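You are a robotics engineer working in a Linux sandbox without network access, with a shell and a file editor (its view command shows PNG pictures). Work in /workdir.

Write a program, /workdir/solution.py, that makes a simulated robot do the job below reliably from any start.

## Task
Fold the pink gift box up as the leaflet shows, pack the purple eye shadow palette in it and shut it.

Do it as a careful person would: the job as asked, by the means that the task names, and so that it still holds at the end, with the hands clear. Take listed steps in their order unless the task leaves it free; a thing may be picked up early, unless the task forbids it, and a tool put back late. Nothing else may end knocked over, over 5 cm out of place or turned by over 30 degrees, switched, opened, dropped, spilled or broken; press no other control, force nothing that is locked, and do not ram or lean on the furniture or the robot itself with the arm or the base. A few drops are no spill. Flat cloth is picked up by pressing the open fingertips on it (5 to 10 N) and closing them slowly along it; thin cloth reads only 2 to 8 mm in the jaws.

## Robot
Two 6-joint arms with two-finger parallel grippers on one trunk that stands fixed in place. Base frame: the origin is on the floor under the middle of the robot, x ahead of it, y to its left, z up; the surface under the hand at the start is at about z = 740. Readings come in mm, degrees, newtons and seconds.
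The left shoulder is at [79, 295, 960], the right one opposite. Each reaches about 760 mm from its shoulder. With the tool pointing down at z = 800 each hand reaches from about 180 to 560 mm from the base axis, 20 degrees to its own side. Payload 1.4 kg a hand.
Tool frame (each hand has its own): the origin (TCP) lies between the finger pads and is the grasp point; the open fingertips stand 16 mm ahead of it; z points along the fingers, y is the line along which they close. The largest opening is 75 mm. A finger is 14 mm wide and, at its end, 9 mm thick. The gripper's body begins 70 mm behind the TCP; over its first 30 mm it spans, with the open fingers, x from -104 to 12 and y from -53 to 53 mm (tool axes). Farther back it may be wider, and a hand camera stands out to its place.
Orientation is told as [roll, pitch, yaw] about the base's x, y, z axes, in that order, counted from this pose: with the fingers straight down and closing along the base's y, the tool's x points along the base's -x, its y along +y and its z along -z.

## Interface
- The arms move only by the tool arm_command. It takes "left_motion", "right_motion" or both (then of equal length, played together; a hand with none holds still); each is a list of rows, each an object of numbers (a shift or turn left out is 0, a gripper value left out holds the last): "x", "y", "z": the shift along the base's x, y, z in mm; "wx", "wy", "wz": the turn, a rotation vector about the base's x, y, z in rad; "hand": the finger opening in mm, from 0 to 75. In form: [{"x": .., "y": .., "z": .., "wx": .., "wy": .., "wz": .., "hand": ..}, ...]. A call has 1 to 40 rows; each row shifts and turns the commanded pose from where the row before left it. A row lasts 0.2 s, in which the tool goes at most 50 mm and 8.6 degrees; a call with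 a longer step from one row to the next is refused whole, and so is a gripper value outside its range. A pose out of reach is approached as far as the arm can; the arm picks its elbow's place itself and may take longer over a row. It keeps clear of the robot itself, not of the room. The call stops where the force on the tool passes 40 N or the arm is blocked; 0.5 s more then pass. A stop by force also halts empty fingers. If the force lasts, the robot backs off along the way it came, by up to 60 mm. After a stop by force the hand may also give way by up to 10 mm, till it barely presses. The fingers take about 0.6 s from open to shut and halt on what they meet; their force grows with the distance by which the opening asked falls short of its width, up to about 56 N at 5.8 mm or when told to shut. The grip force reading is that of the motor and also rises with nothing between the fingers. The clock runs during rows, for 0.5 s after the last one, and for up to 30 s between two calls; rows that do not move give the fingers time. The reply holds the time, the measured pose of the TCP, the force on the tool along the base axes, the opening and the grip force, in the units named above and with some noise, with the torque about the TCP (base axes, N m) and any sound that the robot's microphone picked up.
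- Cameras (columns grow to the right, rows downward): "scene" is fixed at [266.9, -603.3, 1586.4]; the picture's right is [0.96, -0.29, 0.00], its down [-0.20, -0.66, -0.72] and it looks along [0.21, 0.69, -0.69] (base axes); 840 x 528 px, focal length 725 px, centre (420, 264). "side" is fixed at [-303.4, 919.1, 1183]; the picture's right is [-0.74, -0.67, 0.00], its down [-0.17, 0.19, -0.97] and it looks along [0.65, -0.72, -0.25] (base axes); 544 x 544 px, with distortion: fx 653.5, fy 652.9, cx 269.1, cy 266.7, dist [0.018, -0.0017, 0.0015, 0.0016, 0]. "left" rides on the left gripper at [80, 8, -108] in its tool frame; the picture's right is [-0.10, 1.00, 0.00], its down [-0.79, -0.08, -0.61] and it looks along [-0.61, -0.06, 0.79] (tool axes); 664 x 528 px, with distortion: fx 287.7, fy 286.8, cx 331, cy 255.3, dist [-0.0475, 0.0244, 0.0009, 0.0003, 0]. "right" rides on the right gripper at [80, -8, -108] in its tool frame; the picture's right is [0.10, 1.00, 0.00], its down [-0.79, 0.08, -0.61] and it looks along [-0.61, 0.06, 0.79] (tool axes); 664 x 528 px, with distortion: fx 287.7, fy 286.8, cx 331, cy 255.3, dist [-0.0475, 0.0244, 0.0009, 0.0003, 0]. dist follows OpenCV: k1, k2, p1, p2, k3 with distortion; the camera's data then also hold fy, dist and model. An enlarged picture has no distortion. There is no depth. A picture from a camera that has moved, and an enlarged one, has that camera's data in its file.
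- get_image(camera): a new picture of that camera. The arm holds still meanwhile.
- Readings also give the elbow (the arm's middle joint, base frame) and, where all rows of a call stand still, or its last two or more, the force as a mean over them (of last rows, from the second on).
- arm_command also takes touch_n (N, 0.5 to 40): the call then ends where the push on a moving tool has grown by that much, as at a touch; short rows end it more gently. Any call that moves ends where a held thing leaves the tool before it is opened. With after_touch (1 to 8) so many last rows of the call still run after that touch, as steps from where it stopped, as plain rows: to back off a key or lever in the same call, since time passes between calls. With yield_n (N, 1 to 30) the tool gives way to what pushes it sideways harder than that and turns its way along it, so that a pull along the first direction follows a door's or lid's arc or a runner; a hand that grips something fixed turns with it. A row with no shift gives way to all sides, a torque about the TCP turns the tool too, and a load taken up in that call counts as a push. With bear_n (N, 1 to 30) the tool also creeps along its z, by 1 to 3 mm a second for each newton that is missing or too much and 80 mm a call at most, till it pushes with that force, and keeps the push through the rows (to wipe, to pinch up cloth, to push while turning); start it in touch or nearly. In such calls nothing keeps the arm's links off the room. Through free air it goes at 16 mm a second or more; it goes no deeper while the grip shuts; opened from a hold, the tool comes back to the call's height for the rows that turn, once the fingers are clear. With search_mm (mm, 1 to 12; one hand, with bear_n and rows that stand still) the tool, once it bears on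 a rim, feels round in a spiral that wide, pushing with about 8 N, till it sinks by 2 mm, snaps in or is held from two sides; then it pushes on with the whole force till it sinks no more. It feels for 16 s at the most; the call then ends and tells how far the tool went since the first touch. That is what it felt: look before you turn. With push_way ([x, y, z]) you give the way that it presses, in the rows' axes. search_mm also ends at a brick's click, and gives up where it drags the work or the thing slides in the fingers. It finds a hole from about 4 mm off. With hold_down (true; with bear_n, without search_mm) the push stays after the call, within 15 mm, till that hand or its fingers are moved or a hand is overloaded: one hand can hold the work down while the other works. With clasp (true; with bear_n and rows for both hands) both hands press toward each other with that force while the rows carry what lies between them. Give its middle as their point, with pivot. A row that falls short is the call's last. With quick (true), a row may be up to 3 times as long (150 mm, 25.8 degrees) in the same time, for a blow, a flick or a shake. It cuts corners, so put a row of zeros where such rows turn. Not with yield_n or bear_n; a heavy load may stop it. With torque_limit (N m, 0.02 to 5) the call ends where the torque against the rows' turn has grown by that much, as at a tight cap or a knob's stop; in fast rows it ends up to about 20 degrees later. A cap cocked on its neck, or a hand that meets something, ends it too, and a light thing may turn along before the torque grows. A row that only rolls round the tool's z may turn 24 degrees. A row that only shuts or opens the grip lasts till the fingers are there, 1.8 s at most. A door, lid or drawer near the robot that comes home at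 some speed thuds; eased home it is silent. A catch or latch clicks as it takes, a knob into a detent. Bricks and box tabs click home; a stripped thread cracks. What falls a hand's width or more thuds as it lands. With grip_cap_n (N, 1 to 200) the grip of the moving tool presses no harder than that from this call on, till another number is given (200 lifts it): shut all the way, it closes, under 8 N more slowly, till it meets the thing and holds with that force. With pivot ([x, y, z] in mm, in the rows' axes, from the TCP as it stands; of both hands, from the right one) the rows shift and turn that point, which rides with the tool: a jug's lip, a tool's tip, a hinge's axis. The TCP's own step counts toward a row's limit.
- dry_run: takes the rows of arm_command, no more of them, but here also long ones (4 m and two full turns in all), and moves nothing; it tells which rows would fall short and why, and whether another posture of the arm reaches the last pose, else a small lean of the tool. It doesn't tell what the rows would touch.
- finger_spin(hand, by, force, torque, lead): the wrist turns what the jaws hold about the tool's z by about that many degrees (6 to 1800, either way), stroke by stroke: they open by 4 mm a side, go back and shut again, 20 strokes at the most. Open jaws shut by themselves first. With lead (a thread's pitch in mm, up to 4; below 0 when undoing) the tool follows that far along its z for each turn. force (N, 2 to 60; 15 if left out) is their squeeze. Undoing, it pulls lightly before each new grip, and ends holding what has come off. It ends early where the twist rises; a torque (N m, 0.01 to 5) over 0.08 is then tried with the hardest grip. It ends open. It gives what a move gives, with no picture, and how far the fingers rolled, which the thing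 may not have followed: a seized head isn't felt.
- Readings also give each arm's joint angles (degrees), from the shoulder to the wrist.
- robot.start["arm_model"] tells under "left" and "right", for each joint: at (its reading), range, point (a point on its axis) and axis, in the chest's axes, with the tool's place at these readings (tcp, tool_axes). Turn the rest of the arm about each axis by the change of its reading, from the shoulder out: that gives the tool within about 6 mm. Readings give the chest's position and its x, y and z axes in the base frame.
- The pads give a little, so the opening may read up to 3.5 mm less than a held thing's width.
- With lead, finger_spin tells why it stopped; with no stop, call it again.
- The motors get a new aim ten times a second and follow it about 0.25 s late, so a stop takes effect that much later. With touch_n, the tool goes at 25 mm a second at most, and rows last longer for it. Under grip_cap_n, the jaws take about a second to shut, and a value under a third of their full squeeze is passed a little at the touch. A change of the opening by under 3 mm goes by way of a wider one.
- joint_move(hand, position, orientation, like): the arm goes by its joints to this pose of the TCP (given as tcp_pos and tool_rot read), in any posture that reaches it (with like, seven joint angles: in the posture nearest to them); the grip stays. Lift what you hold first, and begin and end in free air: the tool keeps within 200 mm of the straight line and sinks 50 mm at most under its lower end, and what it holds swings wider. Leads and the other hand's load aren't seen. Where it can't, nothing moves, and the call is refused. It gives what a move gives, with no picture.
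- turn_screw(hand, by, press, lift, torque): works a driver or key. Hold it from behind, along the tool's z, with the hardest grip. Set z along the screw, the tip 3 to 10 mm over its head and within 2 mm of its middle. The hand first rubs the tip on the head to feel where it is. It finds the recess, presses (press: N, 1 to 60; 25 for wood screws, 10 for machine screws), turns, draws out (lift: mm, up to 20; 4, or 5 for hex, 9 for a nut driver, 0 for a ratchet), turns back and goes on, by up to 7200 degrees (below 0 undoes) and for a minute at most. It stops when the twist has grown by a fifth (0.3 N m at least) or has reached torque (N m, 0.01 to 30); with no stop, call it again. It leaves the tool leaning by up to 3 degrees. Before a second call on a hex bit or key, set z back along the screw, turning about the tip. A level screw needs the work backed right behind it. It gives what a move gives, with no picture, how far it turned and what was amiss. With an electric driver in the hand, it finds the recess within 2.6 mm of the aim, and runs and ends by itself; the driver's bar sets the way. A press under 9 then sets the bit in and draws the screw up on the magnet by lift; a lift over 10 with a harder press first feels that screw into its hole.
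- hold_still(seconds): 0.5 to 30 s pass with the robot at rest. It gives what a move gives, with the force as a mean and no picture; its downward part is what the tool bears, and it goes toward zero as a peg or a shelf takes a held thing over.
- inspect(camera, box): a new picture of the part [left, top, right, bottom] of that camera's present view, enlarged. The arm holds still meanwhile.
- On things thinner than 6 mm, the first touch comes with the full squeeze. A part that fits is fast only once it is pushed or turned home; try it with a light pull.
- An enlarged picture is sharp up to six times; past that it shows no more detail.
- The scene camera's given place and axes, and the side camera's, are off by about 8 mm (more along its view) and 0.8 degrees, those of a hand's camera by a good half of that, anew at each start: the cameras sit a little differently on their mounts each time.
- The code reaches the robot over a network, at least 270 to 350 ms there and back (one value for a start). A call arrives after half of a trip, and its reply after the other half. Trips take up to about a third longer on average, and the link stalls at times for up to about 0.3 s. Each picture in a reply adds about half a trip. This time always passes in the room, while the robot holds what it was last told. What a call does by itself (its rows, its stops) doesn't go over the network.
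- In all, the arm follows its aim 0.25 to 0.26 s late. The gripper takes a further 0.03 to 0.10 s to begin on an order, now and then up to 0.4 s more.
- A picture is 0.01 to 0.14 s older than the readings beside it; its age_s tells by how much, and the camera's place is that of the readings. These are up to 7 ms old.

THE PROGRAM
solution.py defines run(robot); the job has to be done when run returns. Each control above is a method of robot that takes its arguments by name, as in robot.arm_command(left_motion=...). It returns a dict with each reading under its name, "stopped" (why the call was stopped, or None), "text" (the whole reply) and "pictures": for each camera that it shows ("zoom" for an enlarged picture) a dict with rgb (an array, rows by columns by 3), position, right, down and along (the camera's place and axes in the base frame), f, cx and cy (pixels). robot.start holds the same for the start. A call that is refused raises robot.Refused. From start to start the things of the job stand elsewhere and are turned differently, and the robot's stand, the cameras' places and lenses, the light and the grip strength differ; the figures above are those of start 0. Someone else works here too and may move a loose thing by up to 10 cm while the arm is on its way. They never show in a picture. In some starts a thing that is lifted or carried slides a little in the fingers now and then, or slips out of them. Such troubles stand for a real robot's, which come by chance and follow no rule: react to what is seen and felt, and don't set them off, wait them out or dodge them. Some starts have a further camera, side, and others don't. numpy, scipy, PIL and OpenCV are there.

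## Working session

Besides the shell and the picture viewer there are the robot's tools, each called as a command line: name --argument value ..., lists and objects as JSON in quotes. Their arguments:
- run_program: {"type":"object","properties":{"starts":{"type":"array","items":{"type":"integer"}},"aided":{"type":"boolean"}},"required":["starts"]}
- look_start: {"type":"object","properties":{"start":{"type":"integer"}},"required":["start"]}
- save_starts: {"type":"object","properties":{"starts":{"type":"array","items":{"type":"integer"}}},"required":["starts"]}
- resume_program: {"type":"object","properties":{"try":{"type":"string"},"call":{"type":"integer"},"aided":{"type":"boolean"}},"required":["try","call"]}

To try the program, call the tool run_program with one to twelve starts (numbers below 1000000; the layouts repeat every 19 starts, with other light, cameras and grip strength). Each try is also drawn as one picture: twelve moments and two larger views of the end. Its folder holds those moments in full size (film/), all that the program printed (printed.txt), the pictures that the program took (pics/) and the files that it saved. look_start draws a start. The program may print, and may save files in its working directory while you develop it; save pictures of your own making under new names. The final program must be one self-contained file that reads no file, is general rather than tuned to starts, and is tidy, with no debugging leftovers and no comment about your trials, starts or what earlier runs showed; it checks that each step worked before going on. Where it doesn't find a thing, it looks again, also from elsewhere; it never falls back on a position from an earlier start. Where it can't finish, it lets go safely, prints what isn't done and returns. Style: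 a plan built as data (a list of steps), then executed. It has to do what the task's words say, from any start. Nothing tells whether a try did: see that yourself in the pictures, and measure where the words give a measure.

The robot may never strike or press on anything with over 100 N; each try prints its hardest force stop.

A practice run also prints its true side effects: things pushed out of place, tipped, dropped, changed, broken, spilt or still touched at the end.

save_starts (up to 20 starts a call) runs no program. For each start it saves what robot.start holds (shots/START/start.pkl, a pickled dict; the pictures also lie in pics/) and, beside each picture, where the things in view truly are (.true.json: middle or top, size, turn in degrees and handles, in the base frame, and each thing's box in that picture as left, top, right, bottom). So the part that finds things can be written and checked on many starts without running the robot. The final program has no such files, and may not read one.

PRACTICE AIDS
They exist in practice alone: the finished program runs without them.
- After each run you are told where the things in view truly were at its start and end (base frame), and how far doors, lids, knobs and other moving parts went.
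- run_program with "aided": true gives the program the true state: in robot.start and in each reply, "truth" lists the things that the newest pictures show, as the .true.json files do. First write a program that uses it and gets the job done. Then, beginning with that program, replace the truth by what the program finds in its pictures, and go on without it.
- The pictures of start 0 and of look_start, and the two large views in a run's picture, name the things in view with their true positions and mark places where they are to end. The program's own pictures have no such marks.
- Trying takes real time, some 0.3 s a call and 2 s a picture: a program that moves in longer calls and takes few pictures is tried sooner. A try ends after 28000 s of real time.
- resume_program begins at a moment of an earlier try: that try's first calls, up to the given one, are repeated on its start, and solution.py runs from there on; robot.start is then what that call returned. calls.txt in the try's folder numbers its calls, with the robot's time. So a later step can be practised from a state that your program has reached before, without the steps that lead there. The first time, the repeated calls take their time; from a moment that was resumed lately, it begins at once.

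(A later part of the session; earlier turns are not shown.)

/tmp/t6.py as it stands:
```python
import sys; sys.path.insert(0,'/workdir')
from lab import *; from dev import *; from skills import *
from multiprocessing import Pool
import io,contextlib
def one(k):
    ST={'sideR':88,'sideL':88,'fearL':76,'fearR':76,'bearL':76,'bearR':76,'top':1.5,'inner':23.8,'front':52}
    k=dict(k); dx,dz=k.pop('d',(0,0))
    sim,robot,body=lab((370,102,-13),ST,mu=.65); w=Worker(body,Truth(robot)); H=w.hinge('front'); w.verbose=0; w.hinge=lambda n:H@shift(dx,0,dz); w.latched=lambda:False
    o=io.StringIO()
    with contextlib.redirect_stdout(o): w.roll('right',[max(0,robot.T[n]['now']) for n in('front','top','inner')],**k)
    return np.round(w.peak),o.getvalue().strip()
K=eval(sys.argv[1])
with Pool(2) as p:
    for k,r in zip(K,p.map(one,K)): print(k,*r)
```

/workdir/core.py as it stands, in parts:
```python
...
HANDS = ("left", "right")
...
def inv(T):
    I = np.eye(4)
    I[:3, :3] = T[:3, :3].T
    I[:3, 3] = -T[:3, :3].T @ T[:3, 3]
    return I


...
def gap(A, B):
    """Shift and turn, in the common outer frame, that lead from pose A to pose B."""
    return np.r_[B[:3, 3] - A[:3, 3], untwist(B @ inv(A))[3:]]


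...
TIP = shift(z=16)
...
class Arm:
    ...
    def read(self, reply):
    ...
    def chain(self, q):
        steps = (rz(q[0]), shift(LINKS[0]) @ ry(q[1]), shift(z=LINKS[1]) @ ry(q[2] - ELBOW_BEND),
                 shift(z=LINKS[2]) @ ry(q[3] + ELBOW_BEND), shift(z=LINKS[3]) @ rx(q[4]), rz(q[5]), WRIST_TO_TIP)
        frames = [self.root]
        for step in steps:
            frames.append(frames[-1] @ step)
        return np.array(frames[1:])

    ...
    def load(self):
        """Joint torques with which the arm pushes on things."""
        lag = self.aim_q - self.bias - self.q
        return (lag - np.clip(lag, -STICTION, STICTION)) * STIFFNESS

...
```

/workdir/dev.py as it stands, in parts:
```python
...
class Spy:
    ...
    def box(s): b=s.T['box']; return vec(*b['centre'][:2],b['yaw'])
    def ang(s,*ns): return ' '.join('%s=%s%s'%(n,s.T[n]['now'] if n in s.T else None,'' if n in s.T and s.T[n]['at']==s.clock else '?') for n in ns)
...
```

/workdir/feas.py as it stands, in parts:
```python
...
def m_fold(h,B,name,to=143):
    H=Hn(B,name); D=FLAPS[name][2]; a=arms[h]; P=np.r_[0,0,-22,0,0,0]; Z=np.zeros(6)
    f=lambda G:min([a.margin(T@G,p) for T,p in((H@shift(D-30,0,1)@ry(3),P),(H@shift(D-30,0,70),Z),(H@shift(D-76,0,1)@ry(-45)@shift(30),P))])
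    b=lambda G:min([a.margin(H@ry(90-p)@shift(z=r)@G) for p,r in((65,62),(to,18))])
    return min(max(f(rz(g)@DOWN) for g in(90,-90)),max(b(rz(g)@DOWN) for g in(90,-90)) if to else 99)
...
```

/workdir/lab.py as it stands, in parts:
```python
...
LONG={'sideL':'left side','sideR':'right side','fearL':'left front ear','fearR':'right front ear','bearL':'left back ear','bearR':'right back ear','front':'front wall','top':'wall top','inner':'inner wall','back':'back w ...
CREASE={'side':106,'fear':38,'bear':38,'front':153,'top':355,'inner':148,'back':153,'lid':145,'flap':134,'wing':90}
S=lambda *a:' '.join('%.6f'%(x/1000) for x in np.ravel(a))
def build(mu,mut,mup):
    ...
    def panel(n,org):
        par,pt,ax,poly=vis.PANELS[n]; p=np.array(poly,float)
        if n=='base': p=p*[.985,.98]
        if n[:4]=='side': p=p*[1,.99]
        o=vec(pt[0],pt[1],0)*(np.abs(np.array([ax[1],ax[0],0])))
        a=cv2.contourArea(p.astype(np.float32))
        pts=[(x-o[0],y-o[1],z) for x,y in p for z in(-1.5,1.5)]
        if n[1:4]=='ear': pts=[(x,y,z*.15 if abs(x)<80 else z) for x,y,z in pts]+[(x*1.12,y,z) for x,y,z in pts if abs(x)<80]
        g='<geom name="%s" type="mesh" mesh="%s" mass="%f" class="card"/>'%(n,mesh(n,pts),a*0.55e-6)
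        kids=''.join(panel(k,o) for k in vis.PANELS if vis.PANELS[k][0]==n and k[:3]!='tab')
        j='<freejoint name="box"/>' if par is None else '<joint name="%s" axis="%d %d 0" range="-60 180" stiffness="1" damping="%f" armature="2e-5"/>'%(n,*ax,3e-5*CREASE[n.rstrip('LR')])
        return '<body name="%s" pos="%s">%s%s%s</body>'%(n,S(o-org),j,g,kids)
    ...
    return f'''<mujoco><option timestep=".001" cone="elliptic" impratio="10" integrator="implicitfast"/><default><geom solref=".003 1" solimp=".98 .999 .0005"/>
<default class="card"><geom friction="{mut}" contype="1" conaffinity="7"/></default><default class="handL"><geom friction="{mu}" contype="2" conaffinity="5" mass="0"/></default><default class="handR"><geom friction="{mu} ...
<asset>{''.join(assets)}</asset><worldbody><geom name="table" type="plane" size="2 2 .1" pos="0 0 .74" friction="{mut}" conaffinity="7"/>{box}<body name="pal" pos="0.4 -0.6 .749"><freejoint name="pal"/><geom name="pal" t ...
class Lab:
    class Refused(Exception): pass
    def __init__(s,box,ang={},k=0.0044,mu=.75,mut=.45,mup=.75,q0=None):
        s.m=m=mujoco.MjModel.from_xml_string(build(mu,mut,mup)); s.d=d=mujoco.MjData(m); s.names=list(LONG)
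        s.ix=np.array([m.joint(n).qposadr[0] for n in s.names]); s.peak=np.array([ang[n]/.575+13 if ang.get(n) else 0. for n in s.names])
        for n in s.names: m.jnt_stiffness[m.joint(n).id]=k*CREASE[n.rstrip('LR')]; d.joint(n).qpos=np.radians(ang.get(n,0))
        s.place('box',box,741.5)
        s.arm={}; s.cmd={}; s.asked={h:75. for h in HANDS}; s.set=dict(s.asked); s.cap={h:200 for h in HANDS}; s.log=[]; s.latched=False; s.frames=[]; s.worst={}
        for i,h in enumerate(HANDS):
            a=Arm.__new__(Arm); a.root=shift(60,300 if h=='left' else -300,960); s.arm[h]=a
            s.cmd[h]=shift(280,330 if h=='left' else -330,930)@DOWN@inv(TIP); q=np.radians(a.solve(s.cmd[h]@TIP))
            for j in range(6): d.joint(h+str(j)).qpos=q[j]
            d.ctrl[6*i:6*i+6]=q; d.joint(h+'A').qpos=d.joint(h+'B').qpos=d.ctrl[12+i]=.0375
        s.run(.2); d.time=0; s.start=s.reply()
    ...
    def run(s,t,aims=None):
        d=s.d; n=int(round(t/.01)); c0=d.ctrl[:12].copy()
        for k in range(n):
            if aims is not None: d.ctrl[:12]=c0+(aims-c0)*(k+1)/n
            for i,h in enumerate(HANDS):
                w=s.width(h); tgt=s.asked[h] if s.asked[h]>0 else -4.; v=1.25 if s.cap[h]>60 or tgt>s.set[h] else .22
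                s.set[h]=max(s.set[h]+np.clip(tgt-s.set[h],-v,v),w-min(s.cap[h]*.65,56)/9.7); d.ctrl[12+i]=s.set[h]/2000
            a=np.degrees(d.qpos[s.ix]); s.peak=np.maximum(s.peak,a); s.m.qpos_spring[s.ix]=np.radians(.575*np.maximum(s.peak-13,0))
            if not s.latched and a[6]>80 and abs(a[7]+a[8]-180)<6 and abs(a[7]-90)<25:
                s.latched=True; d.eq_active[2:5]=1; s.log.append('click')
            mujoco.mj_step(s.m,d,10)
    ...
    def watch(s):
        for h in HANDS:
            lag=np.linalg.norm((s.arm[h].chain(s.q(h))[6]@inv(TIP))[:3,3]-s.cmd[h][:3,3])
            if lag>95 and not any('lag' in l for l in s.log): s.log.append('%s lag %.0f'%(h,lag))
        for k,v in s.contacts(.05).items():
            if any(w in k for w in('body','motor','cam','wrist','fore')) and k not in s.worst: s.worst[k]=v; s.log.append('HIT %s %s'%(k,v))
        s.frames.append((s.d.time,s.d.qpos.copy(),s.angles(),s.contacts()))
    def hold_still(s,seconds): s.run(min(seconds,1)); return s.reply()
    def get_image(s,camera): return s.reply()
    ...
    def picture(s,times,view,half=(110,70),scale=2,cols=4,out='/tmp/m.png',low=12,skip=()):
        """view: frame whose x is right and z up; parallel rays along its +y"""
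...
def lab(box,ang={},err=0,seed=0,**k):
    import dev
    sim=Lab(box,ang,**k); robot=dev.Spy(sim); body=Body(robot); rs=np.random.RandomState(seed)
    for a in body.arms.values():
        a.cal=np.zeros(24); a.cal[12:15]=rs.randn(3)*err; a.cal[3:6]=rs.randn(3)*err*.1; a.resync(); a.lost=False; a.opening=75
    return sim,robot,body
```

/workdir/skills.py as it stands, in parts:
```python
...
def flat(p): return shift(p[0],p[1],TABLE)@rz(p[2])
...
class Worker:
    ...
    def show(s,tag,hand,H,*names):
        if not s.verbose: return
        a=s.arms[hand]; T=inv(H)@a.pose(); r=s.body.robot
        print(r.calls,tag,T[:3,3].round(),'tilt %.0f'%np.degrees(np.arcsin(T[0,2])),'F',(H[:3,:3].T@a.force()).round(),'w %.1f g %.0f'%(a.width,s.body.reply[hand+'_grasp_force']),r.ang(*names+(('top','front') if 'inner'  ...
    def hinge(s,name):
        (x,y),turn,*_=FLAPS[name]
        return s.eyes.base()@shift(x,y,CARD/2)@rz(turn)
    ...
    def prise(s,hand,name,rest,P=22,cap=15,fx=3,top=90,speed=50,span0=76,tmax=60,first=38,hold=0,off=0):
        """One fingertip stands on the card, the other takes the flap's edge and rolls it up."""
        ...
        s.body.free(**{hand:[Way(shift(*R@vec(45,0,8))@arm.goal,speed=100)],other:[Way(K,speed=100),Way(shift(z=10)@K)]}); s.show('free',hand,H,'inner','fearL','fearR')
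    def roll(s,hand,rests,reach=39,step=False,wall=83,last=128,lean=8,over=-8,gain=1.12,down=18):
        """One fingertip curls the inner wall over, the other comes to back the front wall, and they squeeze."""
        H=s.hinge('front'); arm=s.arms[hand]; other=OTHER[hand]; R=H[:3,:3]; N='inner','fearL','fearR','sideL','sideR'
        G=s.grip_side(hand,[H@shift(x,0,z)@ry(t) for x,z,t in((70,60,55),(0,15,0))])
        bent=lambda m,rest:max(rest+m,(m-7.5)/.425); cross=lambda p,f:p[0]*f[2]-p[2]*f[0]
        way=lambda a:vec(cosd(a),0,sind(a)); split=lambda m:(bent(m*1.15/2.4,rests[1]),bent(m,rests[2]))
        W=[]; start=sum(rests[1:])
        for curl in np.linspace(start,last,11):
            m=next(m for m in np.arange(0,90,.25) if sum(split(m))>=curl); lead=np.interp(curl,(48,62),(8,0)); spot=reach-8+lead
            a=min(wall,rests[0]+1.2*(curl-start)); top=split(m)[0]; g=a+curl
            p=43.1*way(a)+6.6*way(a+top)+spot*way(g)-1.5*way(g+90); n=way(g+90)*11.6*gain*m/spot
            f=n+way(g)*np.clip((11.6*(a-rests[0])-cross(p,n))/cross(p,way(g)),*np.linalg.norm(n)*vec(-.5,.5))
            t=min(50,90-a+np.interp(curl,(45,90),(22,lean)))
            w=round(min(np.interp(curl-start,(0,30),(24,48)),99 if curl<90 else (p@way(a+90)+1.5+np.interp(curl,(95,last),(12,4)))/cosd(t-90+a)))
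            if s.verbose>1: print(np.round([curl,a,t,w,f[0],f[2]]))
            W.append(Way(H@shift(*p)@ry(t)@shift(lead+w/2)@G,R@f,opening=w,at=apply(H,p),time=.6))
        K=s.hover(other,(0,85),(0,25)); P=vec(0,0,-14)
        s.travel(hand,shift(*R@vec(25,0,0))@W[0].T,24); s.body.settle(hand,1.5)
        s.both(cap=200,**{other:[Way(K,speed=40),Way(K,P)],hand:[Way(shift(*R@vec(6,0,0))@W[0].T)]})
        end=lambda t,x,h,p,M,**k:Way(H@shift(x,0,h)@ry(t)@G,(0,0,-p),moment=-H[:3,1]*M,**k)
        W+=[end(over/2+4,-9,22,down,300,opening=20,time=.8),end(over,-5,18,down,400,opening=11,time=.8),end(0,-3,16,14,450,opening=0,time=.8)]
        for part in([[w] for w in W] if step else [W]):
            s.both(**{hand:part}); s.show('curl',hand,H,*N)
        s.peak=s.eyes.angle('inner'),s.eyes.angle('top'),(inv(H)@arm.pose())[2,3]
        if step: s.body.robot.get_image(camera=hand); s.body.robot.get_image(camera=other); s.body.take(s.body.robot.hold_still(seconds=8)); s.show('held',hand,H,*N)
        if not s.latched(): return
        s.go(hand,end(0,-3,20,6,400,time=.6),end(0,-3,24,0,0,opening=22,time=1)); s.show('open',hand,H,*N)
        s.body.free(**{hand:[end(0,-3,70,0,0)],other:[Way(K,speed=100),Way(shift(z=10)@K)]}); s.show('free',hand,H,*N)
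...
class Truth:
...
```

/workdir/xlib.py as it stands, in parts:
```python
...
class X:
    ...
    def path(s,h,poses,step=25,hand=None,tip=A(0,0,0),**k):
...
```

```bash
cd /workdir && python3 - <<'E'
s=open('/tmp/t6.py').read()
s=s.replace("    with contextlib.redirect_stdout(o): w.roll('right',[max(0,robot.T[n]['now']) for n in('front','top','inner')],**k)\n","    try:\n        with contextlib.redirect_stdout(o): w.roll('right',[max(0,robot.T[n]['now']) for n in('front','top','inner')],**k)\n    except Trouble as e: return e,\n")
open('/tmp/t6.py','w').write(s)
E
python3 /tmp/t6.py "[{},dict(over=0),dict(over=-15),dict(lean=15),dict(lean=0),dict(last=135),dict(gain=1.25),dict(down=22),dict(reach=42),dict(d=(3,0)),dict(d=(-3,0)),dict(d=(0,3)),dict(d=(0,-3))]"
```

```text
{} [179.  53.  21.] NOTE 4 ['right lag 98']
{'over': 0} [179.  53.  21.] NOTE 4 ['right lag 98']
{'over': -15} the right arm cannot reach [358.  52. 760.]
{'lean': 15} [179.  53.  17.] NOTE 4 ['right lag 96']
{'lean': 0} [174.  47.  25.] NOTE 4 ['right lag 99']
{'last': 135} [179.  52.  15.] NOTE 4 ['right lag 96']
{'gain': 1.25} [171.  43.  26.] NOTE 4 ['right lag 98']
{'down': 22} [179.  53.  15.] NOTE 4 ['right lag 98']
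{'reach': 42} [179.  53.  15.] NOTE 4 ['right lag 98']
{'d': (3, 0)} [178.  53.  21.] NOTE 4 ['right lag 98']
{'d': (-3, 0)} [179.  53.  21.] NOTE 4 ['right lag 98']
{'d': (0, 3)} [168.  39.  25.] NOTE 4 ['right lag 96']
{'d': (0, -3)} [179.  53.  24.] NOTE 5 ['right lag 98']
```

```bash
cd /workdir && cat > /tmp/lag.py <<'E'
import sys; sys.path.insert(0,'/workdir')
from core import *
for r in sys.argv[1:]:
    S=pickle.load(open('runs/%s/states.pkl'%r,'rb')); o=[]
    for c,b in S.items():
        a,e,T=pickle.loads(b)
        for h in HANDS:
            arm=Arm.__new__(Arm); arm.__dict__.update(a[h]); d=gap(arm.chain(arm.q)[6]@inv(TIP),arm.chain(arm.aim_q)[6]@inv(TIP))
            if np.linalg.norm(d[:3])>62: o.append((round(np.linalg.norm(d[:3])),round(np.linalg.norm(d[3:])),c,h[0],tuple((arm.aim_q-arm.q).round().astype(int).tolist())))
    print(r,*sorted(o)[::-1][:8],sep='\n')
E
python3 /tmp/lag.py 029_start7; grep -l "blocked" runs/*/printed.txt; grep -h "blocked" runs/*/printed.txt | cut -c1-200 | head -5
```

```text
029_start7
(94, 13, 188, 'r', (1, 8, 5, -2, 7, 0))
(94, 13, 187, 'r', (1, 8, 5, -2, 7, 0))
(94, 13, 186, 'r', (1, 8, 5, -2, 7, 0))
(87, 13, 185, 'r', (1, 7, 4, 0, 7, 0))
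(85, 14, 147, 'l', (2, 6, 2, -3, -13, 3))
(85, 14, 146, 'l', (2, 6, 3, -3, -13, 3))
(81, 12, 184, 'r', (1, 6, 4, 0, 7, 0))
(74, 14, 99, 'r', (0, 4, 3, 5, 6, -1))
runs/009_start7/printed.txt
runs/028_start7/printed.txt
   NOTE 78.6 ['stops so far: 1', 'stopped in row 2 (right hand): the arm was blocked (hand on something outside); the commanded pose is now the measured one']
   NOTE 171 ['stopped in row 38 (left hand): the arm was blocked (hand on something outside); the commanded pose is now the measured one']
```

```bash
cd /workdir && sed -i 's/reach=39,step=False,wall=83,last=128,lean=8,over=-8,gain=1.12,down=18/reach=40,step=False,wall=83,last=133,lean=11,over=-2,gain=1.1,down=19/' skills.py && sed -i 's/if lag>95/if lag>108/' lab.py && python3 /tmp/t6.py "[{},dict(d=(3,0)),dict(d=(-3,0)),dict(d=(0,3)),dict(d=(0,-3)),dict(step=True)]"
```

```text
{} [179.  52.  10.] NOTE 4 ['right lag 110']
{'d': (3, 0)} [178.  53.  21.] NOTE 4 ['right lag 111']
{'d': (-3, 0)} [179.  52.  15.] NOTE 4 ['right lag 109']
{'d': (0, 3)} [174.  47.  21.] NOTE 4 ['right lag 109']
{'d': (0, -3)} [179.  53.  17.] NOTE 5 ['right lag 113']
{'step': True} [179.  52.  11.] NOTE 13 ['right lag 111']
   NOTE 14 ['right lag 125']
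   NOTE 15 ['right lag 117']
```

resume_program --try "018_start7" --call 73 --aided true

```text
start 7: the program crashed; ended at 535 s after 113 calls; force stops 0; side effects: tee pile is still touched; picture: runs/030_start7/film.png
truly, at the start (base frame, mm): pink gift box middle [373.0, 186.0, 741.0], turned -96.0 degrees; purple eye shadow palette middle [352.0, -36.0, 749.0], turned 166.0 degrees; pink gift box inside top [374.0, 186.0, 743.0], turned -96.0 degrees; pink gift box right front ear middle [283.0, 97.0, 741.0], turned to -0.0 degrees (shut 90.0, open 0.0); pink gift box right side middle [363.0, 88.0, 741.0], turned to -0.0 degrees (shut 90.0, open 0.0); pink gift box left front ear middle [303.0, 292.0, 741.0], turned to -0.0 degrees (shut 90.0, open 0.0); pink gift box front wall middle [295.0, 194.0, 741.0], turned to -0.0 degrees (shut 90.0, open 0.0); pink gift box wall top middle [270.0, 197.0, 741.0], turned to -0.0 degrees (shut 90.0, open 0.0); pink gift box left side middle [383.0, 284.0, 741.0], turned to -0.0 degrees (shut 90.0, open 0.0); pink gift box inner wall middle [246.0, 199.0, 741.0], turned to 0.0 degrees (shut 90.0, open 0.0); pink gift box right back ear middle [440.0, 81.0, 741.0], turned to 0.0 degrees (shut 90.0, open 0.0); pink gift box left back ear middle [460.0, 275.0, 741.0], turned to 0.0 degrees (shut 90.0, open 0.0); pink gift box back wall middle [451.0, 178.0, 741.0], turned to -0.0 degrees (shut 90.0, open 0.0); pink gift box right lid wing middle [517.0, 83.0, 741.0], turned to 0.0 degrees (shut 90.0, open 0.0); pink gift box left lid wing middle [535.0, 257.0, 741.0], turned to 0.0 degrees (shut 90.0, open 0.0); folded lilac t-shirt middle [369.0, -284.0, 769.0], turned -89.0 degrees
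truly, at the end (base frame, mm): pink gift box middle [361.0, 93.0, 741.0], turned -18.0 degrees; purple eye shadow palette middle [530.0, -86.0, 749.0], turned 139.0 degrees; pink gift box inside top [362.0, 94.0, 743.0], turned -18.0 degrees; pink gift box back wall middle [385.0, 167.0, 742.0], turned to 0.1 degrees (shut 90.0, open 0.0); pink gift box lid middle [408.0, 237.0, 742.0], turned to -0.1 degrees (shut 90.0, open 0.0); pink gift box inner wall middle [322.0, -28.0, 745.0], turned to 7.2 degrees (shut 90.0, open 0.0); pink gift box wall top middle [329.0, -5.0, 742.0], turned to 1.2 degrees (shut 90.0, open 0.0); pink gift box right back ear middle [469.0, 138.0, 761.0], turned to -18.2 degrees (shut 90.0, open 0.0); pink gift box left back ear middle [293.0, 190.0, 760.0], turned to -40.2 degrees (shut 90.0, open 0.0); pink gift box front wall middle [337.0, 18.0, 742.0], turned to -0.0 degrees (shut 90.0, open 0.0); pink gift box left lid wing middle [325.0, 266.0, 742.0], turned to 0.2 degrees (shut 90.0, open 0.0); pink gift box right lid wing middle [492.0, 212.0, 742.0], turned to 0.2 degrees (shut 90.0, open 0.0); pink gift box right front ear middle [410.0, -7.0, 763.0], turned to 8.3 degrees (shut 90.0, open 0.0); pink gift box left side middle [285.0, 117.0, 763.0], turned to 81.8 degrees (shut 90.0, open 0.0); pink gift box right side middle [438.0, 68.0, 763.0], turned to 77.4 degrees (shut 90.0, open 0.0); pink gift box lid flap middle [429.0, 302.0, 742.0], turned to 0.1 degrees (shut 90.0, open 0.0)
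truly, parts that move: pink gift box right front ear turns from 90 (shut) to 0 (open) degrees: -0 at the start, -75.3 to 48.9 on the way, 8.3 at the end; pink gift box right side turns from 90 (shut) to 0 (open) degrees: -0 at the start, -0 to 161.9 on the way, 77.4 at the end; pink gift box left front ear turns from 90 (shut) to 0 (open) degrees: -0 at the start, -75.3 to -0 on the way, -36.1 at the end; pink gift box front wall turns from 90 (shut) to 0 (open) degrees: -0 at the start, -0.1 to 0.9 on the way, -0 at the end; pink gift box wall top turns from 90 (shut) to 0 (open) degrees: -0 at the start, -0 to 1.2 on the way, 1.2 at the end; pink gift box left side turns from 90 (shut) to 0 (open) degrees: -0 at the start, -0 to 161.9 on the way, 81.8 at the end; pink gift box inner wall turns from 90 (shut) to 0 (open) degrees: 0 at the start, 0 to 7.2 on the way, 7.2 at the end; pink gift box right back ear turns from 90 (shut) to 0 (open) degrees: 0 at the start, -75.7 to 0 on the way, -18.2 at the end
0.0 g 40 sideR=161.9 [374. 199. -98.]
88 free [-0. -2. 69.] tilt -0 F [-0.  0.  2.] w 0.0 g 39 sideR=95.9 [369. 180. -98.]
grip 53.3
117 [345.  33.  14.] sideL=94.7? sideR=94.9
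145 [366.  93. -15.] sideL=82.5 sideR=86.2 fearL=-36.3 fearR=7.5?
167 shut [23.  2.  1.] tilt -3 F [ -1.   1. -20.] w 45.2 g 9 inner=-0.0 top=0.3 front=-0.1 [359.  90. -17.]
168 roll [10.  2. 13.] tilt 36 F [ -3.   0. -15.] w 22.7 g 0 inner=4.5 top=0.6 front=-0.1 [359.  90. -17.]
170 free [18.  5. 53.] tilt 36 F [ 2. -0. -2.] w 48.2 g 0 inner=4.5 top=0.8 front=-0.0 [361.  91. -18.]
179 up [-51.   4. 108.] tilt -55 F [-0.  0. -0.] w 54.0 g 0 inner=7.2 fearL=-36.1 fearR=8.2 top=1.2 front=-0.0 [361.  93. -18.]
182 free [75.  0. 75.] tilt -50 F [3. 0. 2.] w 54.0 g 0 inner=7.2 fearL=-36.1 fearR=8.3 top=1.2 front=-0.0 [361.  93. -18.]
SHOVELLED 183
Traceback (most recent call last):
  File "/workdir/dev.py", line 59, in run
    try: f(robot,body,eyes)
         ~^^^^^^^^^^^^^^^^^
  File "solution.py", line 23, in run
    w.roll('right',[max(0,robot.T[n]['now']) for n in('front','top','inner')],step=True)
    ~~~~~~^^^^^^^^^^^^^^^^^^^^^^^^^^^^^^^^^^^^^^^^^^^^^^^^^^^^^^^^^^^^^^^^^^^^^^^^^^^^^^
  File "/workdir/skills.py", line 174, in roll
    s.travel(hand,shift(*R@vec(25,0,0))@W[0].T,24); s.body.settle(hand,1.5)
                                                    ~~~~~~~~~~~~~^^^^^^^^^^
  File "/workdir/core.py", line 278, in settle
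    self.move(**{hand: [Way(arm.goal, arm.push)]})
    ~~~~~~~~~^^^^^^^^^^^^^^^^^^^^^^^^^^^^^^^^^^^^^
  File "/workdir/core.py", line 247, in move
    self.take(self.robot.arm_command(**{h + "_motion": rows[i:i + 40] for h, (rows, _) in plans.items()}, **options))
              ~~~~~~~~~~~~~~~~~~~~~~^^^^^^^^^^^^^^^^^^^^^^^^^^^^^^^^^^^^^^^^^^^^^^^^^^^^^^^^^^^^^^^^^^^^^^^^^^^^^^^^
  File "/workdir/dev.py", line 15, in f
    s.snap(); r=getattr(s._r,n)(**k); s.note(r); s.calls+=1; s.log[s.calls]=(n,{a:b for a,b in r.items() if a not in('pictures','truth')}); return r
                ~~~~~~~~~~~~~~~^^^^^
Refused: row 1 steps farther than a row can; nothing moved
```

```bash
cd /workdir && head -8 runs/030_start7/printed.txt | cut -c1-160; ls runs/030_start7/pics/*.png | xargs -n1 basename | tr '\n' ' '; python3 - <<'E'
import pickle
S=pickle.load(open('runs/030_start7/states.pkl','rb'))
for c in sorted(S):
    if 73<=c<=146:
        T=pickle.loads(S[c])[2]; o=' '.join('%s=%s'%(n,T[n]['now']) for n in('sideL','sideR','fearL','fearR','bearL','bearR'))
        if c==73 or o!=last: 
            if c<92 or c in(117,) or c>117 and c%2: print(c,o)
        last=o
E
```

```text
79 flat [-35.   1.  25.] tilt 1 F [ -4.  -1. -22.] w 0.0 g 39 sideL=145.4 [374. 186. -97.]
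80 held [-41.   1.  15.] tilt -1 F [ -3.  -1. -15.] w 0.0 g 39 sideL=161.9 [374. 186. -97.]
82 free [-1.  0. 68.] tilt -0 F [ 0. -0.  1.] w 0.0 g 39 sideL=96.0 [374. 199. -98.]
85 flat [-36.   1.  24.] tilt 0 F [ -2.   1. -21.] w 0.0 g 40 sideR=146.0 [374. 199. -98.]
86 held [-42.   0.  15.] tilt -1 F [ -2.   1. -15.] w 0.0 g 40 sideR=161.9 [374. 199. -98.]
88 free [-0. -2. 69.] tilt -0 F [-0.  0.  2.] w 0.0 g 39 sideR=95.9 [369. 180. -98.]
grip 53.3
117 [345.  33.  14.] sideL=94.7? sideR=94.9
099_scene.png 119_scene.png 150_scene.png 173_scene.png 182_scene.png 200_scene.png 211_scene.png 223_scene.png 73 sideL=81.1 sideR=73.0 fearL=-1.0 fearR=-1.1 bearL=-1.0 bearR=-1.1
79 sideL=145.4 sideR=73.0 fearL=-16.8 fearR=-1.1 bearL=-16.9 bearR=-1.1
80 sideL=161.9 sideR=73.0 fearL=-75.3 fearR=-1.1 bearL=-75.7 bearR=-1.0
81 sideL=108.1 sideR=72.8 fearL=-40.4 fearR=-1.1 bearL=-40.7 bearR=-1.0
82 sideL=96.0 sideR=72.8 fearL=-40.4 fearR=-1.1 bearL=-40.7 bearR=-1.0
85 sideL=95.9 sideR=146.0 fearL=-40.4 fearR=-18.3 bearL=-40.7 bearR=-18.5
86 sideL=95.9 sideR=161.9 fearL=-40.4 fearR=-75.3 bearL=-40.7 bearR=-75.7
87 sideL=95.8 sideR=116.8 fearL=-40.4 fearR=-40.5 bearL=-40.7 bearR=-40.8
88 sideL=95.7 sideR=95.9 fearL=-40.4 fearR=-40.5 bearL=-40.7 bearR=-40.8
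121 sideL=81.9 sideR=94.9 fearL=-37.2 fearR=-40.4 bearL=-40.7 bearR=-40.8
131 sideL=82.0 sideR=83.6 fearL=-36.5 fearR=48.9 bearL=-40.6 bearR=-40.8
133 sideL=82.0 sideR=87.2 fearL=-36.5 fearR=-4.7 bearL=-40.6 bearR=-40.8
139 sideL=82.3 sideR=86.2 fearL=-36.3 fearR=7.5 bearL=-40.6 bearR=-40.8
141 sideL=82.5 sideR=86.2 fearL=-36.3 fearR=7.5 bearL=-40.6 bearR=-40.7
```

```bash
cd /workdir
python3 - <<'E'
s=open('/tmp/t6.py').read()
s=s.replace("dx,dz=k.pop('d',(0,0))","dx,dz=k.pop('d',(0,0)); ST['sideL']=ST['sideR']=k.pop('s',82)")
open('/tmp/t6.py','w').write(s)
E
python3 /tmp/t6.py "[dict(s=85),dict(s=82),dict(s=79),dict(s=75),dict(s=82,d=(0,3)),dict(s=82,d=(3,0)),dict(s=82,d=(-3,0)),dict(s=82,d=(0,-3)),dict(s=82,gain=1.25),dict(s=82,wall=80),dict(s=82,wall=86),dict(s=82,lean=18)]"
```

```text
{'s': 85} [179.  52.  14.] NOTE 4 ['right lag 111']
{'s': 82} [179.  52.  12.] NOTE 4 ['right lag 112']
{'s': 79} [179.  53.  14.] NOTE 4 ['right lag 109']
{'s': 75} [179.  52.  16.] NOTE 4 ['right lag 110']
{'s': 82, 'd': (0, 3)} [179.  52.  12.] NOTE 4 ['right lag 112']
{'s': 82, 'd': (3, 0)} [179.  52.  14.] NOTE 4 ['right lag 109']
{'s': 82, 'd': (-3, 0)} [179.  53.  15.] NOTE 4 ['right lag 111']
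{'s': 82, 'd': (0, -3)} [179.  53.  22.] NOTE 5 ['right lag 109']
{'s': 82, 'gain': 1.25} [179.  53.   9.] NOTE 4 ['right lag 109']
{'s': 82, 'wall': 80} [179.  53.  14.] NOTE 4 ['right lag 110']
{'s': 82, 'wall': 86} [179.  53.  12.] NOTE 4 ['right lag 111']
{'s': 82, 'lean': 18} [179.  53.  10.] NOTE 4 ['right lag 108']
```

```bash
cd /workdir && sed -i 's/gain=1.1,down=19/gain=1.1,down=17/' skills.py && cp runs/029_start7/solution.py solution.py && echo "026_start7 150" > resume.txt && sed -i "s/w.repose(vec(375,110,-12)); eyes.view('scene')/w.verbose=0; w.repose(vec(375,110,-12)); eyes.view('scene')/; s/  w.roll(/  w.verbose=1; w.roll(/" solution.py && python3 - <<'E'
s=open('/workdir/skills.py').read()
s=s.replace("r.box().round())","r.box().round() if s.verbose>1 or tag!='curl' else '')").replace("r.ang(*names+(('top','front') if 'inner' in names else ()))","r.ang(*names+(('top','front') if 'inner' in names else ())).replace('fear','f').replace('side','s')")
open('/workdir/skills.py','w').write(s)
E
```

```text
(no output)
```

resume_program --try "026_start7" --call 150 --aided true

```text
start 7: the program ran to its end; ended at 518 s after 34 calls; force stops 1, the hardest at 40 N; side effects: gift box inner is still touched; picture: runs/031_start7/film.png
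truly, at the start (base frame, mm): pink gift box middle [373.0, 186.0, 741.0], turned -96.0 degrees; purple eye shadow palette middle [352.0, -36.0, 749.0], turned 166.0 degrees; pink gift box inside top [374.0, 186.0, 743.0], turned -96.0 degrees; pink gift box right front ear middle [283.0, 97.0, 741.0], turned to -0.0 degrees (shut 90.0, open 0.0); pink gift box right side middle [363.0, 88.0, 741.0], turned to -0.0 degrees (shut 90.0, open 0.0); pink gift box left front ear middle [303.0, 292.0, 741.0], turned to -0.0 degrees (shut 90.0, open 0.0); pink gift box front wall middle [295.0, 194.0, 741.0], turned to -0.0 degrees (shut 90.0, open 0.0); pink gift box wall top middle [270.0, 197.0, 741.0], turned to -0.0 degrees (shut 90.0, open 0.0); pink gift box left side middle [383.0, 284.0, 741.0], turned to -0.0 degrees (shut 90.0, open 0.0); pink gift box inner wall middle [246.0, 199.0, 741.0], turned to 0.0 degrees (shut 90.0, open 0.0); pink gift box right back ear middle [440.0, 81.0, 741.0], turned to 0.0 degrees (shut 90.0, open 0.0); pink gift box left back ear middle [460.0, 275.0, 741.0], turned to 0.0 degrees (shut 90.0, open 0.0); pink gift box back wall middle [451.0, 178.0, 741.0], turned to -0.0 degrees (shut 90.0, open 0.0); pink gift box right lid wing middle [517.0, 83.0, 741.0], turned to 0.0 degrees (shut 90.0, open 0.0); pink gift box left lid wing middle [535.0, 257.0, 741.0], turned to 0.0 degrees (shut 90.0, open 0.0); folded lilac t-shirt middle [369.0, -284.0, 769.0], turned -89.0 degrees
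truly, at the end (base frame, mm): pink gift box middle [378.0, 110.0, 741.0], turned -14.0 degrees; purple eye shadow palette middle [504.0, -79.0, 749.0], turned 122.0 degrees; pink gift box inside top [378.0, 112.0, 743.0], turned -14.0 degrees; pink gift box back wall middle [397.0, 186.0, 741.0], turned to -0.0 degrees (shut 90.0, open 0.0); pink gift box inner wall middle [367.0, 66.0, 801.0], turned to 64.5 degrees (shut 90.0, open 0.0); pink gift box wall top middle [363.0, 48.0, 788.0], turned to 3.9 degrees (shut 90.0, open 0.0); pink gift box front wall middle [364.0, 52.0, 763.0], turned to 81.5 degrees (shut 90.0, open 0.0); pink gift box left back ear middle [337.0, 182.0, 766.0], turned to 73.7 degrees (shut 90.0, open 0.0); pink gift box right back ear middle [450.0, 154.0, 768.0], turned to 74.1 degrees (shut 90.0, open 0.0); pink gift box lid middle [414.0, 257.0, 742.0], turned to 0.2 degrees (shut 90.0, open 0.0); pink gift box right front ear middle [419.0, 44.0, 769.0], turned to 86.9 degrees (shut 90.0, open 0.0); pink gift box left front ear middle [313.0, 70.0, 767.0], turned to 87.7 degrees (shut 90.0, open 0.0); pink gift box right side middle [458.0, 90.0, 762.0], turned to 75.2 degrees (shut 90.0, open 0.0); pink gift box right lid wing middle [499.0, 238.0, 742.0], turned to 0.2 degrees (shut 90.0, open 0.0); pink gift box left lid wing middle [330.0, 280.0, 742.0], turned to 0.1 degrees (shut 90.0, open 0.0); pink gift box left side middle [300.0, 129.0, 763.0], turned to 80.5 degrees (shut 90.0, open 0.0)
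truly, parts that move: pink gift box right front ear turns from 90 (shut) to 0 (open) degrees: -0 at the start, -0 to 109.8 on the way, 86.9 at the end; pink gift box right side turns from 90 (shut) to 0 (open) degrees: -0 at the start, -0 to 80.8 on the way, 75.2 at the end; pink gift box left front ear turns from 90 (shut) to 0 (open) degrees: -0 at the start, -0 to 114.3 on the way, 87.7 at the end; pink gift box front wall turns from 90 (shut) to 0 (open) degrees: -0 at the start, -0.3 to 94.9 on the way, 81.5 at the end; pink gift box wall top turns from 90 (shut) to 0 (open) degrees: -0 at the start, -0.9 to 13.1 on the way, 3.9 at the end; pink gift box left side turns from 90 (shut) to 0 (open) degrees: -0 at the start, -0 to 84.5 on the way, 80.5 at the end; pink gift box inner wall turns from 90 (shut) to 0 (open) degrees: 0 at the start, 0 to 89.8 on the way, 64.5 at the end; pink gift box right back ear turns from 90 (shut) to 0 (open) degrees: 0 at the start, 0 to 74.2 on the way, 74.1 at the end
inner=16.0? top=-0.9? [379. 105. -30.]
171 curl [52.  2. 63.] tilt -50 F [-2.  0. -1.] w 24.0 g 0 inner=23.8 fL=78.9 fR=77.1 sL=79.2 sR=70.2 top=1.4 front=51.8 
172 curl [27.  2. 67.] tilt -48 F [-1. -0. -2.] w 33.2 g 0 inner=26.8 fL=84.0 fR=81.0 sL=78.0 sR=69.0 top=2.7 front=69.8 
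173 curl [ 5.  3. 66.] tilt -34 F [-1. -0. -3.] w 41.0 g 1 inner=34.3 fL=88.4 fR=87.6 sL=78.0 sR=68.5 top=5.7 front=85.4 
174 curl [-3.  3. 54.] tilt -26 F [ 0. -0. -7.] w 48.2 g 1 inner=51.3 fL=89.3 fR=95.9 sL=78.0 sR=69.8 top=11.7 front=88.8 
175 curl [-5.  3. 51.] tilt -23 F [  1.  -0. -12.] w 48.5 g 2 inner=60.4 fL=91.5 fR=100.3 sL=78.0 sR=71.4 top=11.7 front=90.4 
176 curl [-8.  3. 50.] tilt -21 F [  1.  -0. -16.] w 48.5 g 2 inner=63.6 fL=101.9 fR=104.4 sL=77.9 sR=72.6 top=11.7 front=92.7 
177 curl [-10.   4.  49.] tilt -19 F [  2.  -1. -18.] w 48.5 g 3 inner=66.9 fL=114.3 fR=108.1 sL=77.7 sR=74.1 top=11.7 front=94.7 
178 curl [-10.   5.  47.] tilt -19 F [  2.  -1. -20.] w 48.4 g 3 inner=72.0 fL=113.5 fR=109.3 sL=76.9 sR=75.7 top=11.7 front=94.9 
179 curl [-11.   4.  46.] tilt -18 F [  2.  -0. -23.] w 44.6 g 3 inner=76.1 fL=110.6 fR=109.5 sL=77.1 sR=77.0 top=11.6 front=94.6 
180 curl [-12.   4.  45.] tilt -19 F [  3.  -0. -26.] w 40.8 g 4 inner=77.4 fL=110.7 fR=109.7 sL=77.8 sR=77.8 top=12.4 front=94.3 
181 curl [-14.   3.  41.] tilt -20 F [  4.  -0. -28.] w 36.1 g 5 inner=78.4 fL=110.8 fR=109.8 sL=78.5 sR=78.5 top=13.1 front=94.1 
182 curl [-18.   2.  50.] tilt -6 F [  0.  -1. -28.] w 23.1 g 18 inner=87.5 fL=109.3 fR=108.3 sL=80.2 sR=80.0 top=8.4 front=93.3 
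183 curl [-13.   1.  51.] tilt -0 F [  1.  -1. -30.] w 15.1 g 19 inner=89.8 fL=107.9 fR=107.9 sL=80.8 sR=80.8 top=7.8 front=92.9 
   NOTE 184 ['stopped in row 2 (right hand): the force on the tool passed its limit at 40 N (the readings are from after the stop); the commanded pose is now the me']
TROUBLE a move was stopped
```

```bash
cd /workdir
python3 - <<'E'
s=open('lab.py').read()
s=s.replace("'top':355","'top':460").replace("k=0.0044,mu=.75","k=0.003,mu=.7")
s=s.replace('<default class="card"><geom friction="{mut}"','<default class="card"><geom friction="{mup}"').replace('pos="0 0 .74" friction="{mut}"','pos="0 0 .74" priority="1" friction="{mut}"').replace("mup=.75","mup=.65")
s=s.replace('stiffness="1" damping="%f" armature="2e-5"','stiffness="1" frictionloss="%f" damping="%f" armature="2e-5"').replace("%(n,*ax,3e-5*CREASE[n.rstrip('LR')])","%(n,*ax,5e-5*min(153,CREASE[n.rstrip('LR')]),3e-5*CREASE[n.rstrip('LR')])")
s=s.replace("s.m.qpos_spring[s.ix]=np.radians(.575*np.maximum(s.peak-13,0))","s.rest+=np.clip(np.where(a-s.rest>8,.59*s.peak-s.rest,0),0,None)*.01/1.5; s.m.qpos_spring[s.ix]=np.radians(s.rest)")
s=s.replace("s.peak=np.array([ang[n]/.575+13 if ang.get(n) else 0. for n in s.names])","s.rest=np.array([float(ang.get(n,0)) for n in s.names]); s.peak=s.rest/.59")
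s=s.replace("s.run(min(seconds,1))","s.run(min(seconds,4))")
open('lab.py','w').write(s)
s=open('skills.py').read()
s=s.replace("bent=lambda m,rest:max(rest+m,(m-7.5)/.425); cross","bent=lambda m,rest:max(rest+m,m/.5); cross").replace("m*1.15/2.4","m*1.15/3.1").replace("n=way(g+90)*11.6*gain*m/spot","n=way(g+90)*7.7*gain*m/spot").replace("(11.6*(a-rests[0])-cross(p,n))","(7.7*(a-rests[0])-cross(p,n))")
s=s.replace("wall=83,last=133,lean=11,over=-2,gain=1.1,down=17","wall=83,last=133,lean=11,over=-2,gain=1.1,down=15")
open('skills.py','w').write(s)
E
cat > /tmp/t4.py <<'E'
import sys; sys.path.insert(0,'/workdir')
from lab import *; from dev import *; from skills import *
ST={'sideR':70,'sideL':79,'fearL':76,'fearR':76,'bearL':76,'bearR':76,'top':1.5,'inner':23.8,'front':52}
k=eval(sys.argv[1]); s=k.pop('s',0)
if s: ST.update(sideR=s,sideL=s)
sim,robot,body=lab((379,102,-13),ST,err=0); w=Worker(body,Truth(robot)); H=w.hinge('front'); w.latched=lambda:False
w.roll('right',[max(0,robot.T[n]['now']) for n in('front','top','inner')],step=True,**k)
t=[f[0] for f in sim.frames if any('rB' in k or 'rA' in k for k in f[3])]
sim.picture(list(np.linspace(t[0],t[-1],12)),H,half=(80,55),scale=2,low=8,skip=('motor','cam','wrist','fore','side','left'))
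E
python3 /tmp/t4.py "dict(gain=1.65,wall=88)";python3 /tmp/t4.py "dict(s=84)"
```

```text
4 curl [55. -1. 62.] tilt -50 F [-1.  0. -1.] w 24.0 g 0 inner=23.8 fL=77.1 fR=76.0 sL=78.3 sR=70.0 top=1.5 front=51.6 
5 curl [30. -0. 68.] tilt -48 F [-2.  0. -2.] w 33.0 g 0 inner=32.8 fL=80.6 fR=77.4 sL=76.8 sR=69.5 top=4.6 front=64.2 
6 curl [11. -0. 66.] tilt -34 F [-2. -0. -5.] w 41.0 g 0 inner=43.9 fL=83.8 fR=81.9 sL=76.3 sR=68.4 top=8.2 front=75.0 
7 curl [-1. -0. 59.] tilt -21 F [-1. -0. -8.] w 48.1 g 1 inner=56.4 fL=86.0 fR=89.8 sL=76.5 sR=69.0 top=13.2 front=82.2 
8 curl [-3. -0. 54.] tilt -18 F [  1.  -0. -12.] w 48.2 g 2 inner=62.8 fL=86.1 fR=93.3 sL=76.7 sR=70.9 top=15.9 front=82.4 
9 curl [-1. -0. 52.] tilt -14 F [  1.  -0. -14.] w 48.2 g 2 inner=67.8 fL=85.4 fR=92.3 sL=76.8 sR=73.0 top=18.3 front=80.0 
10 curl [-2. -0. 50.] tilt -12 F [  2.  -0. -16.] w 48.2 g 2 inner=72.0 fL=85.6 fR=94.3 sL=77.3 sR=75.4 top=19.9 front=80.4 
11 curl [-2. -0. 46.] tilt -11 F [  3.  -0. -19.] w 48.3 g 3 inner=76.8 fL=85.7 fR=94.7 sL=78.6 sR=78.0 top=21.4 front=80.2 
   NOTE 12 ['right lag 111']
12 curl [-3. -0. 43.] tilt -12 F [  4.  -0. -21.] w 45.3 g 3 inner=81.0 fL=86.1 fR=94.8 sL=80.3 sR=80.9 top=23.1 front=80.3 
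   NOTE 13 ['right lag 117']
13 curl [-6. -0. 39.] tilt -12 F [  5.  -0. -23.] w 40.4 g 4 inner=86.8 fL=86.6 fR=94.6 sL=82.3 sR=84.3 top=24.7 front=81.1 
   NOTE 14 ['right lag 134']
14 curl [-3. -0. 18.] tilt -11 F [  8.  -1. -19.] w 34.6 g 6 inner=114.7 fL=89.3 fR=89.2 sL=87.1 sR=86.9 top=36.4 front=89.0 
   NOTE 15 ['right lag 114']
15 curl [-9. -0. 16.] tilt -3 F [  2.  -0. -13.] w 21.0 g 10 inner=118.3 fL=89.4 fR=89.4 sL=87.3 sR=87.2 top=38.0 front=89.6 
16 curl [-4. -0. 13.] tilt 2 F [  2.  -0. -14.] w 12.9 g 18 inner=125.5 fL=89.9 fR=89.9 sL=88.6 sR=88.5 top=47.3 front=90.8 
17 curl [-1. -0. 11.] tilt 1 F [  2.  -0. -13.] w 8.3 g 52 inner=128.1 fL=89.9 fR=89.9 sL=89.0 sR=88.8 top=51.4 front=90.7 
20 held [ 1. -1. 10.] tilt 1 F [  2.  -0. -13.] w 8.6 g 56 inner=126.1 fL=90.0 fR=90.0 sL=91.5 sR=90.9 top=52.7 front=91.0 [378.  98. -13.]
4 curl [55. -1. 62.] tilt -50 F [-1.  0. -1.] w 24.0 g 0 inner=23.8 fL=80.1 fR=80.1 sL=82.6 sR=82.6 top=1.5 front=51.2 
5 curl [31. -0. 68.] tilt -48 F [-2.  0. -2.] w 33.0 g 0 inner=32.4 fL=82.6 fR=82.6 sL=81.5 sR=81.5 top=4.5 front=63.4 
6 curl [11. -0. 68.] tilt -35 F [-2. -0. -3.] w 41.0 g 0 inner=39.7 fL=85.4 fR=85.4 sL=81.0 sR=81.0 top=7.2 front=76.8 
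7 curl [ 1. -0. 61.] tilt -26 F [-1. -0. -5.] w 48.0 g 0 inner=49.7 fL=86.7 fR=86.7 sL=81.2 sR=81.2 top=11.1 front=82.3 
8 curl [-2. -0. 55.] tilt -23 F [-0. -0. -7.] w 48.1 g 1 inner=59.2 fL=86.3 fR=86.3 sL=81.3 sR=81.3 top=15.5 front=80.7 
9 curl [-4. -0. 51.] tilt -21 F [-0. -0. -8.] w 48.1 g 1 inner=65.5 fL=86.2 fR=86.2 sL=81.4 sR=81.4 top=18.7 front=80.1 
10 curl [-4. -0. 46.] tilt -18 F [ 1. -0. -9.] w 48.1 g 1 inner=73.9 fL=86.1 fR=86.1 sL=81.5 sR=81.5 top=22.3 front=79.4 
11 curl [-4. -0. 40.] tilt -17 F [  1.  -0. -11.] w 48.2 g 2 inner=81.7 fL=85.9 fR=85.9 sL=81.7 sR=81.7 top=25.3 front=78.4 
12 curl [-6. -0. 35.] tilt -18 F [  1.  -0. -12.] w 45.2 g 2 inner=86.8 fL=86.5 fR=86.5 sL=83.7 sR=83.7 top=27.1 front=79.6 
13 curl [-9. -0. 30.] tilt -18 F [  3.  -0. -13.] w 40.3 g 3 inner=93.6 fL=87.2 fR=87.2 sL=85.8 sR=85.8 top=29.4 front=81.6 
14 curl [-10.  -0.  24.] tilt -18 F [  4.   0. -14.] w 34.4 g 4 inner=101.1 fL=87.9 fR=87.9 sL=87.3 sR=87.3 top=32.2 front=84.1 
15 curl [-9. -0. 19.] tilt -3 F [  1.  -0. -14.] w 21.0 g 10 inner=117.1 fL=89.3 fR=89.3 sL=88.5 sR=88.5 top=37.2 front=88.9 
16 curl [-4. -1. 15.] tilt 2 F [  2.  -0. -15.] w 13.1 g 20 inner=125.7 fL=89.9 fR=89.9 sL=89.0 sR=89.0 top=45.6 front=90.8 
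17 curl [-2.  0. 14.] tilt 0 F [  2.   0. -13.] w 8.8 g 55 inner=127.5 fL=90.0 fR=90.0 sL=89.3 sR=89.2 top=50.6 front=91.0 
20 held [-0. -0. 11.] tilt 1 F [  2.  -0. -12.] w 8.6 g 56 inner=125.3 fL=89.9 fR=89.9 sL=91.8 sR=91.7 top=53.7 front=90.9 [378.  99. -13.]
```

```bash
cd /workdir && sed -i 's/(7.7\*(a-rests\[0\])-cross(p,n))/(6*(a-rests[0])-cross(p,n))/; s/wall=83,last=133/wall=81,last=133/' skills.py && cat > /tmp/t2.py <<'E'
import sys; sys.path.insert(0,'/workdir')
from lab import *; from dev import *; from skills import *
ST={'sideR':84,'sideL':84,'fearL':76,'fearR':76,'bearL':76,'bearR':76}
for k in(dict(span0=66),dict(span0=72),dict(span0=60),dict(span0=66,cap=18),dict(span0=66,first=38)):
  for mu in(.5,.7):
    sim,robot,body=lab((365,105,-14),ST,mu=mu); w=Worker(body,Truth(robot)); w.verbose=0
    w.prise('left','inner',0,**{**dict(tmax=27,first=30,top=42,hold=4,speed=30),**k}); print(k,mu,sim.peak[6:9].round(),robot.ang('inner','top','fearL','fearR'),robot.box(),sim.worst)
E
python3 /tmp/t2.py; python3 -c "
from feas import *
for p in((350,90,45),(345,100,50),(340,100,40),(372,185,-96)):
  print(p,[[round(m_fold('left',flat(p),n,to)) for to in(143,147)] for n in('sideL','sideR')])"
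```

```text
{'span0': 66} 0.5 [ 0.  5. 25.] inner=14.1 top=-0.0 fearL=76.0 fearR=76.0 [367.3 110.2 -13.5] {}
{'span0': 66} 0.7 [ 0.  5. 25.] inner=14.2 top=-0.0 fearL=76.0 fearR=76.0 [368.4 112.5 -13.5] {}
{'span0': 72} 0.5 [ 0.  5. 26.] inner=14.6 top=-0.0 fearL=76.0 fearR=76.0 [366.1 106.9 -13.8] {}
{'span0': 72} 0.7 [ 0.  5. 26.] inner=14.8 top=-0.0 fearL=76.0 fearR=76.0 [365.7 108.  -14.2] {}
{'span0': 60} 0.5 [ 0.  5. 22.] inner=10.3 top=-0.0 fearL=76.0 fearR=76.0 [374.8 129.5 -13.4] {}
{'span0': 60} 0.7 [ 0.  5. 23.] inner=11.0 top=-0.0 fearL=76.0 fearR=76.0 [373.4 126.3 -13.5] {}
{'span0': 66, 'cap': 18} 0.5 [ 0.  5. 24.] inner=11.3 top=-0.0 fearL=76.0 fearR=76.0 [372.2 124.8 -13.6] {}
{'span0': 66, 'cap': 18} 0.7 [ 0.  5. 24.] inner=12.8 top=-0.0 fearL=76.0 fearR=76.0 [371.6 123.1 -13.6] {}
{'span0': 66, 'first': 38} 0.5 [ 0.  6. 31.] inner=14.9 top=-0.0 fearL=76.0 fearR=76.0 [372.2 124.3 -13.2] {}
{'span0': 66, 'first': 38} 0.7 [ 0.  6. 31.] inner=17.5 top=-0.0 fearL=76.0 fearR=76.0 [369.7 117.5 -13.4] {}
(350, 90, 45) [[26, 21], [15, 15]]
(345, 100, 50) [[29, 29], [21, 21]]
(340, 100, 40) [[22, 17], [14, 14]]
(372, 185, -96) [[24, 20], [16, 16]]
```

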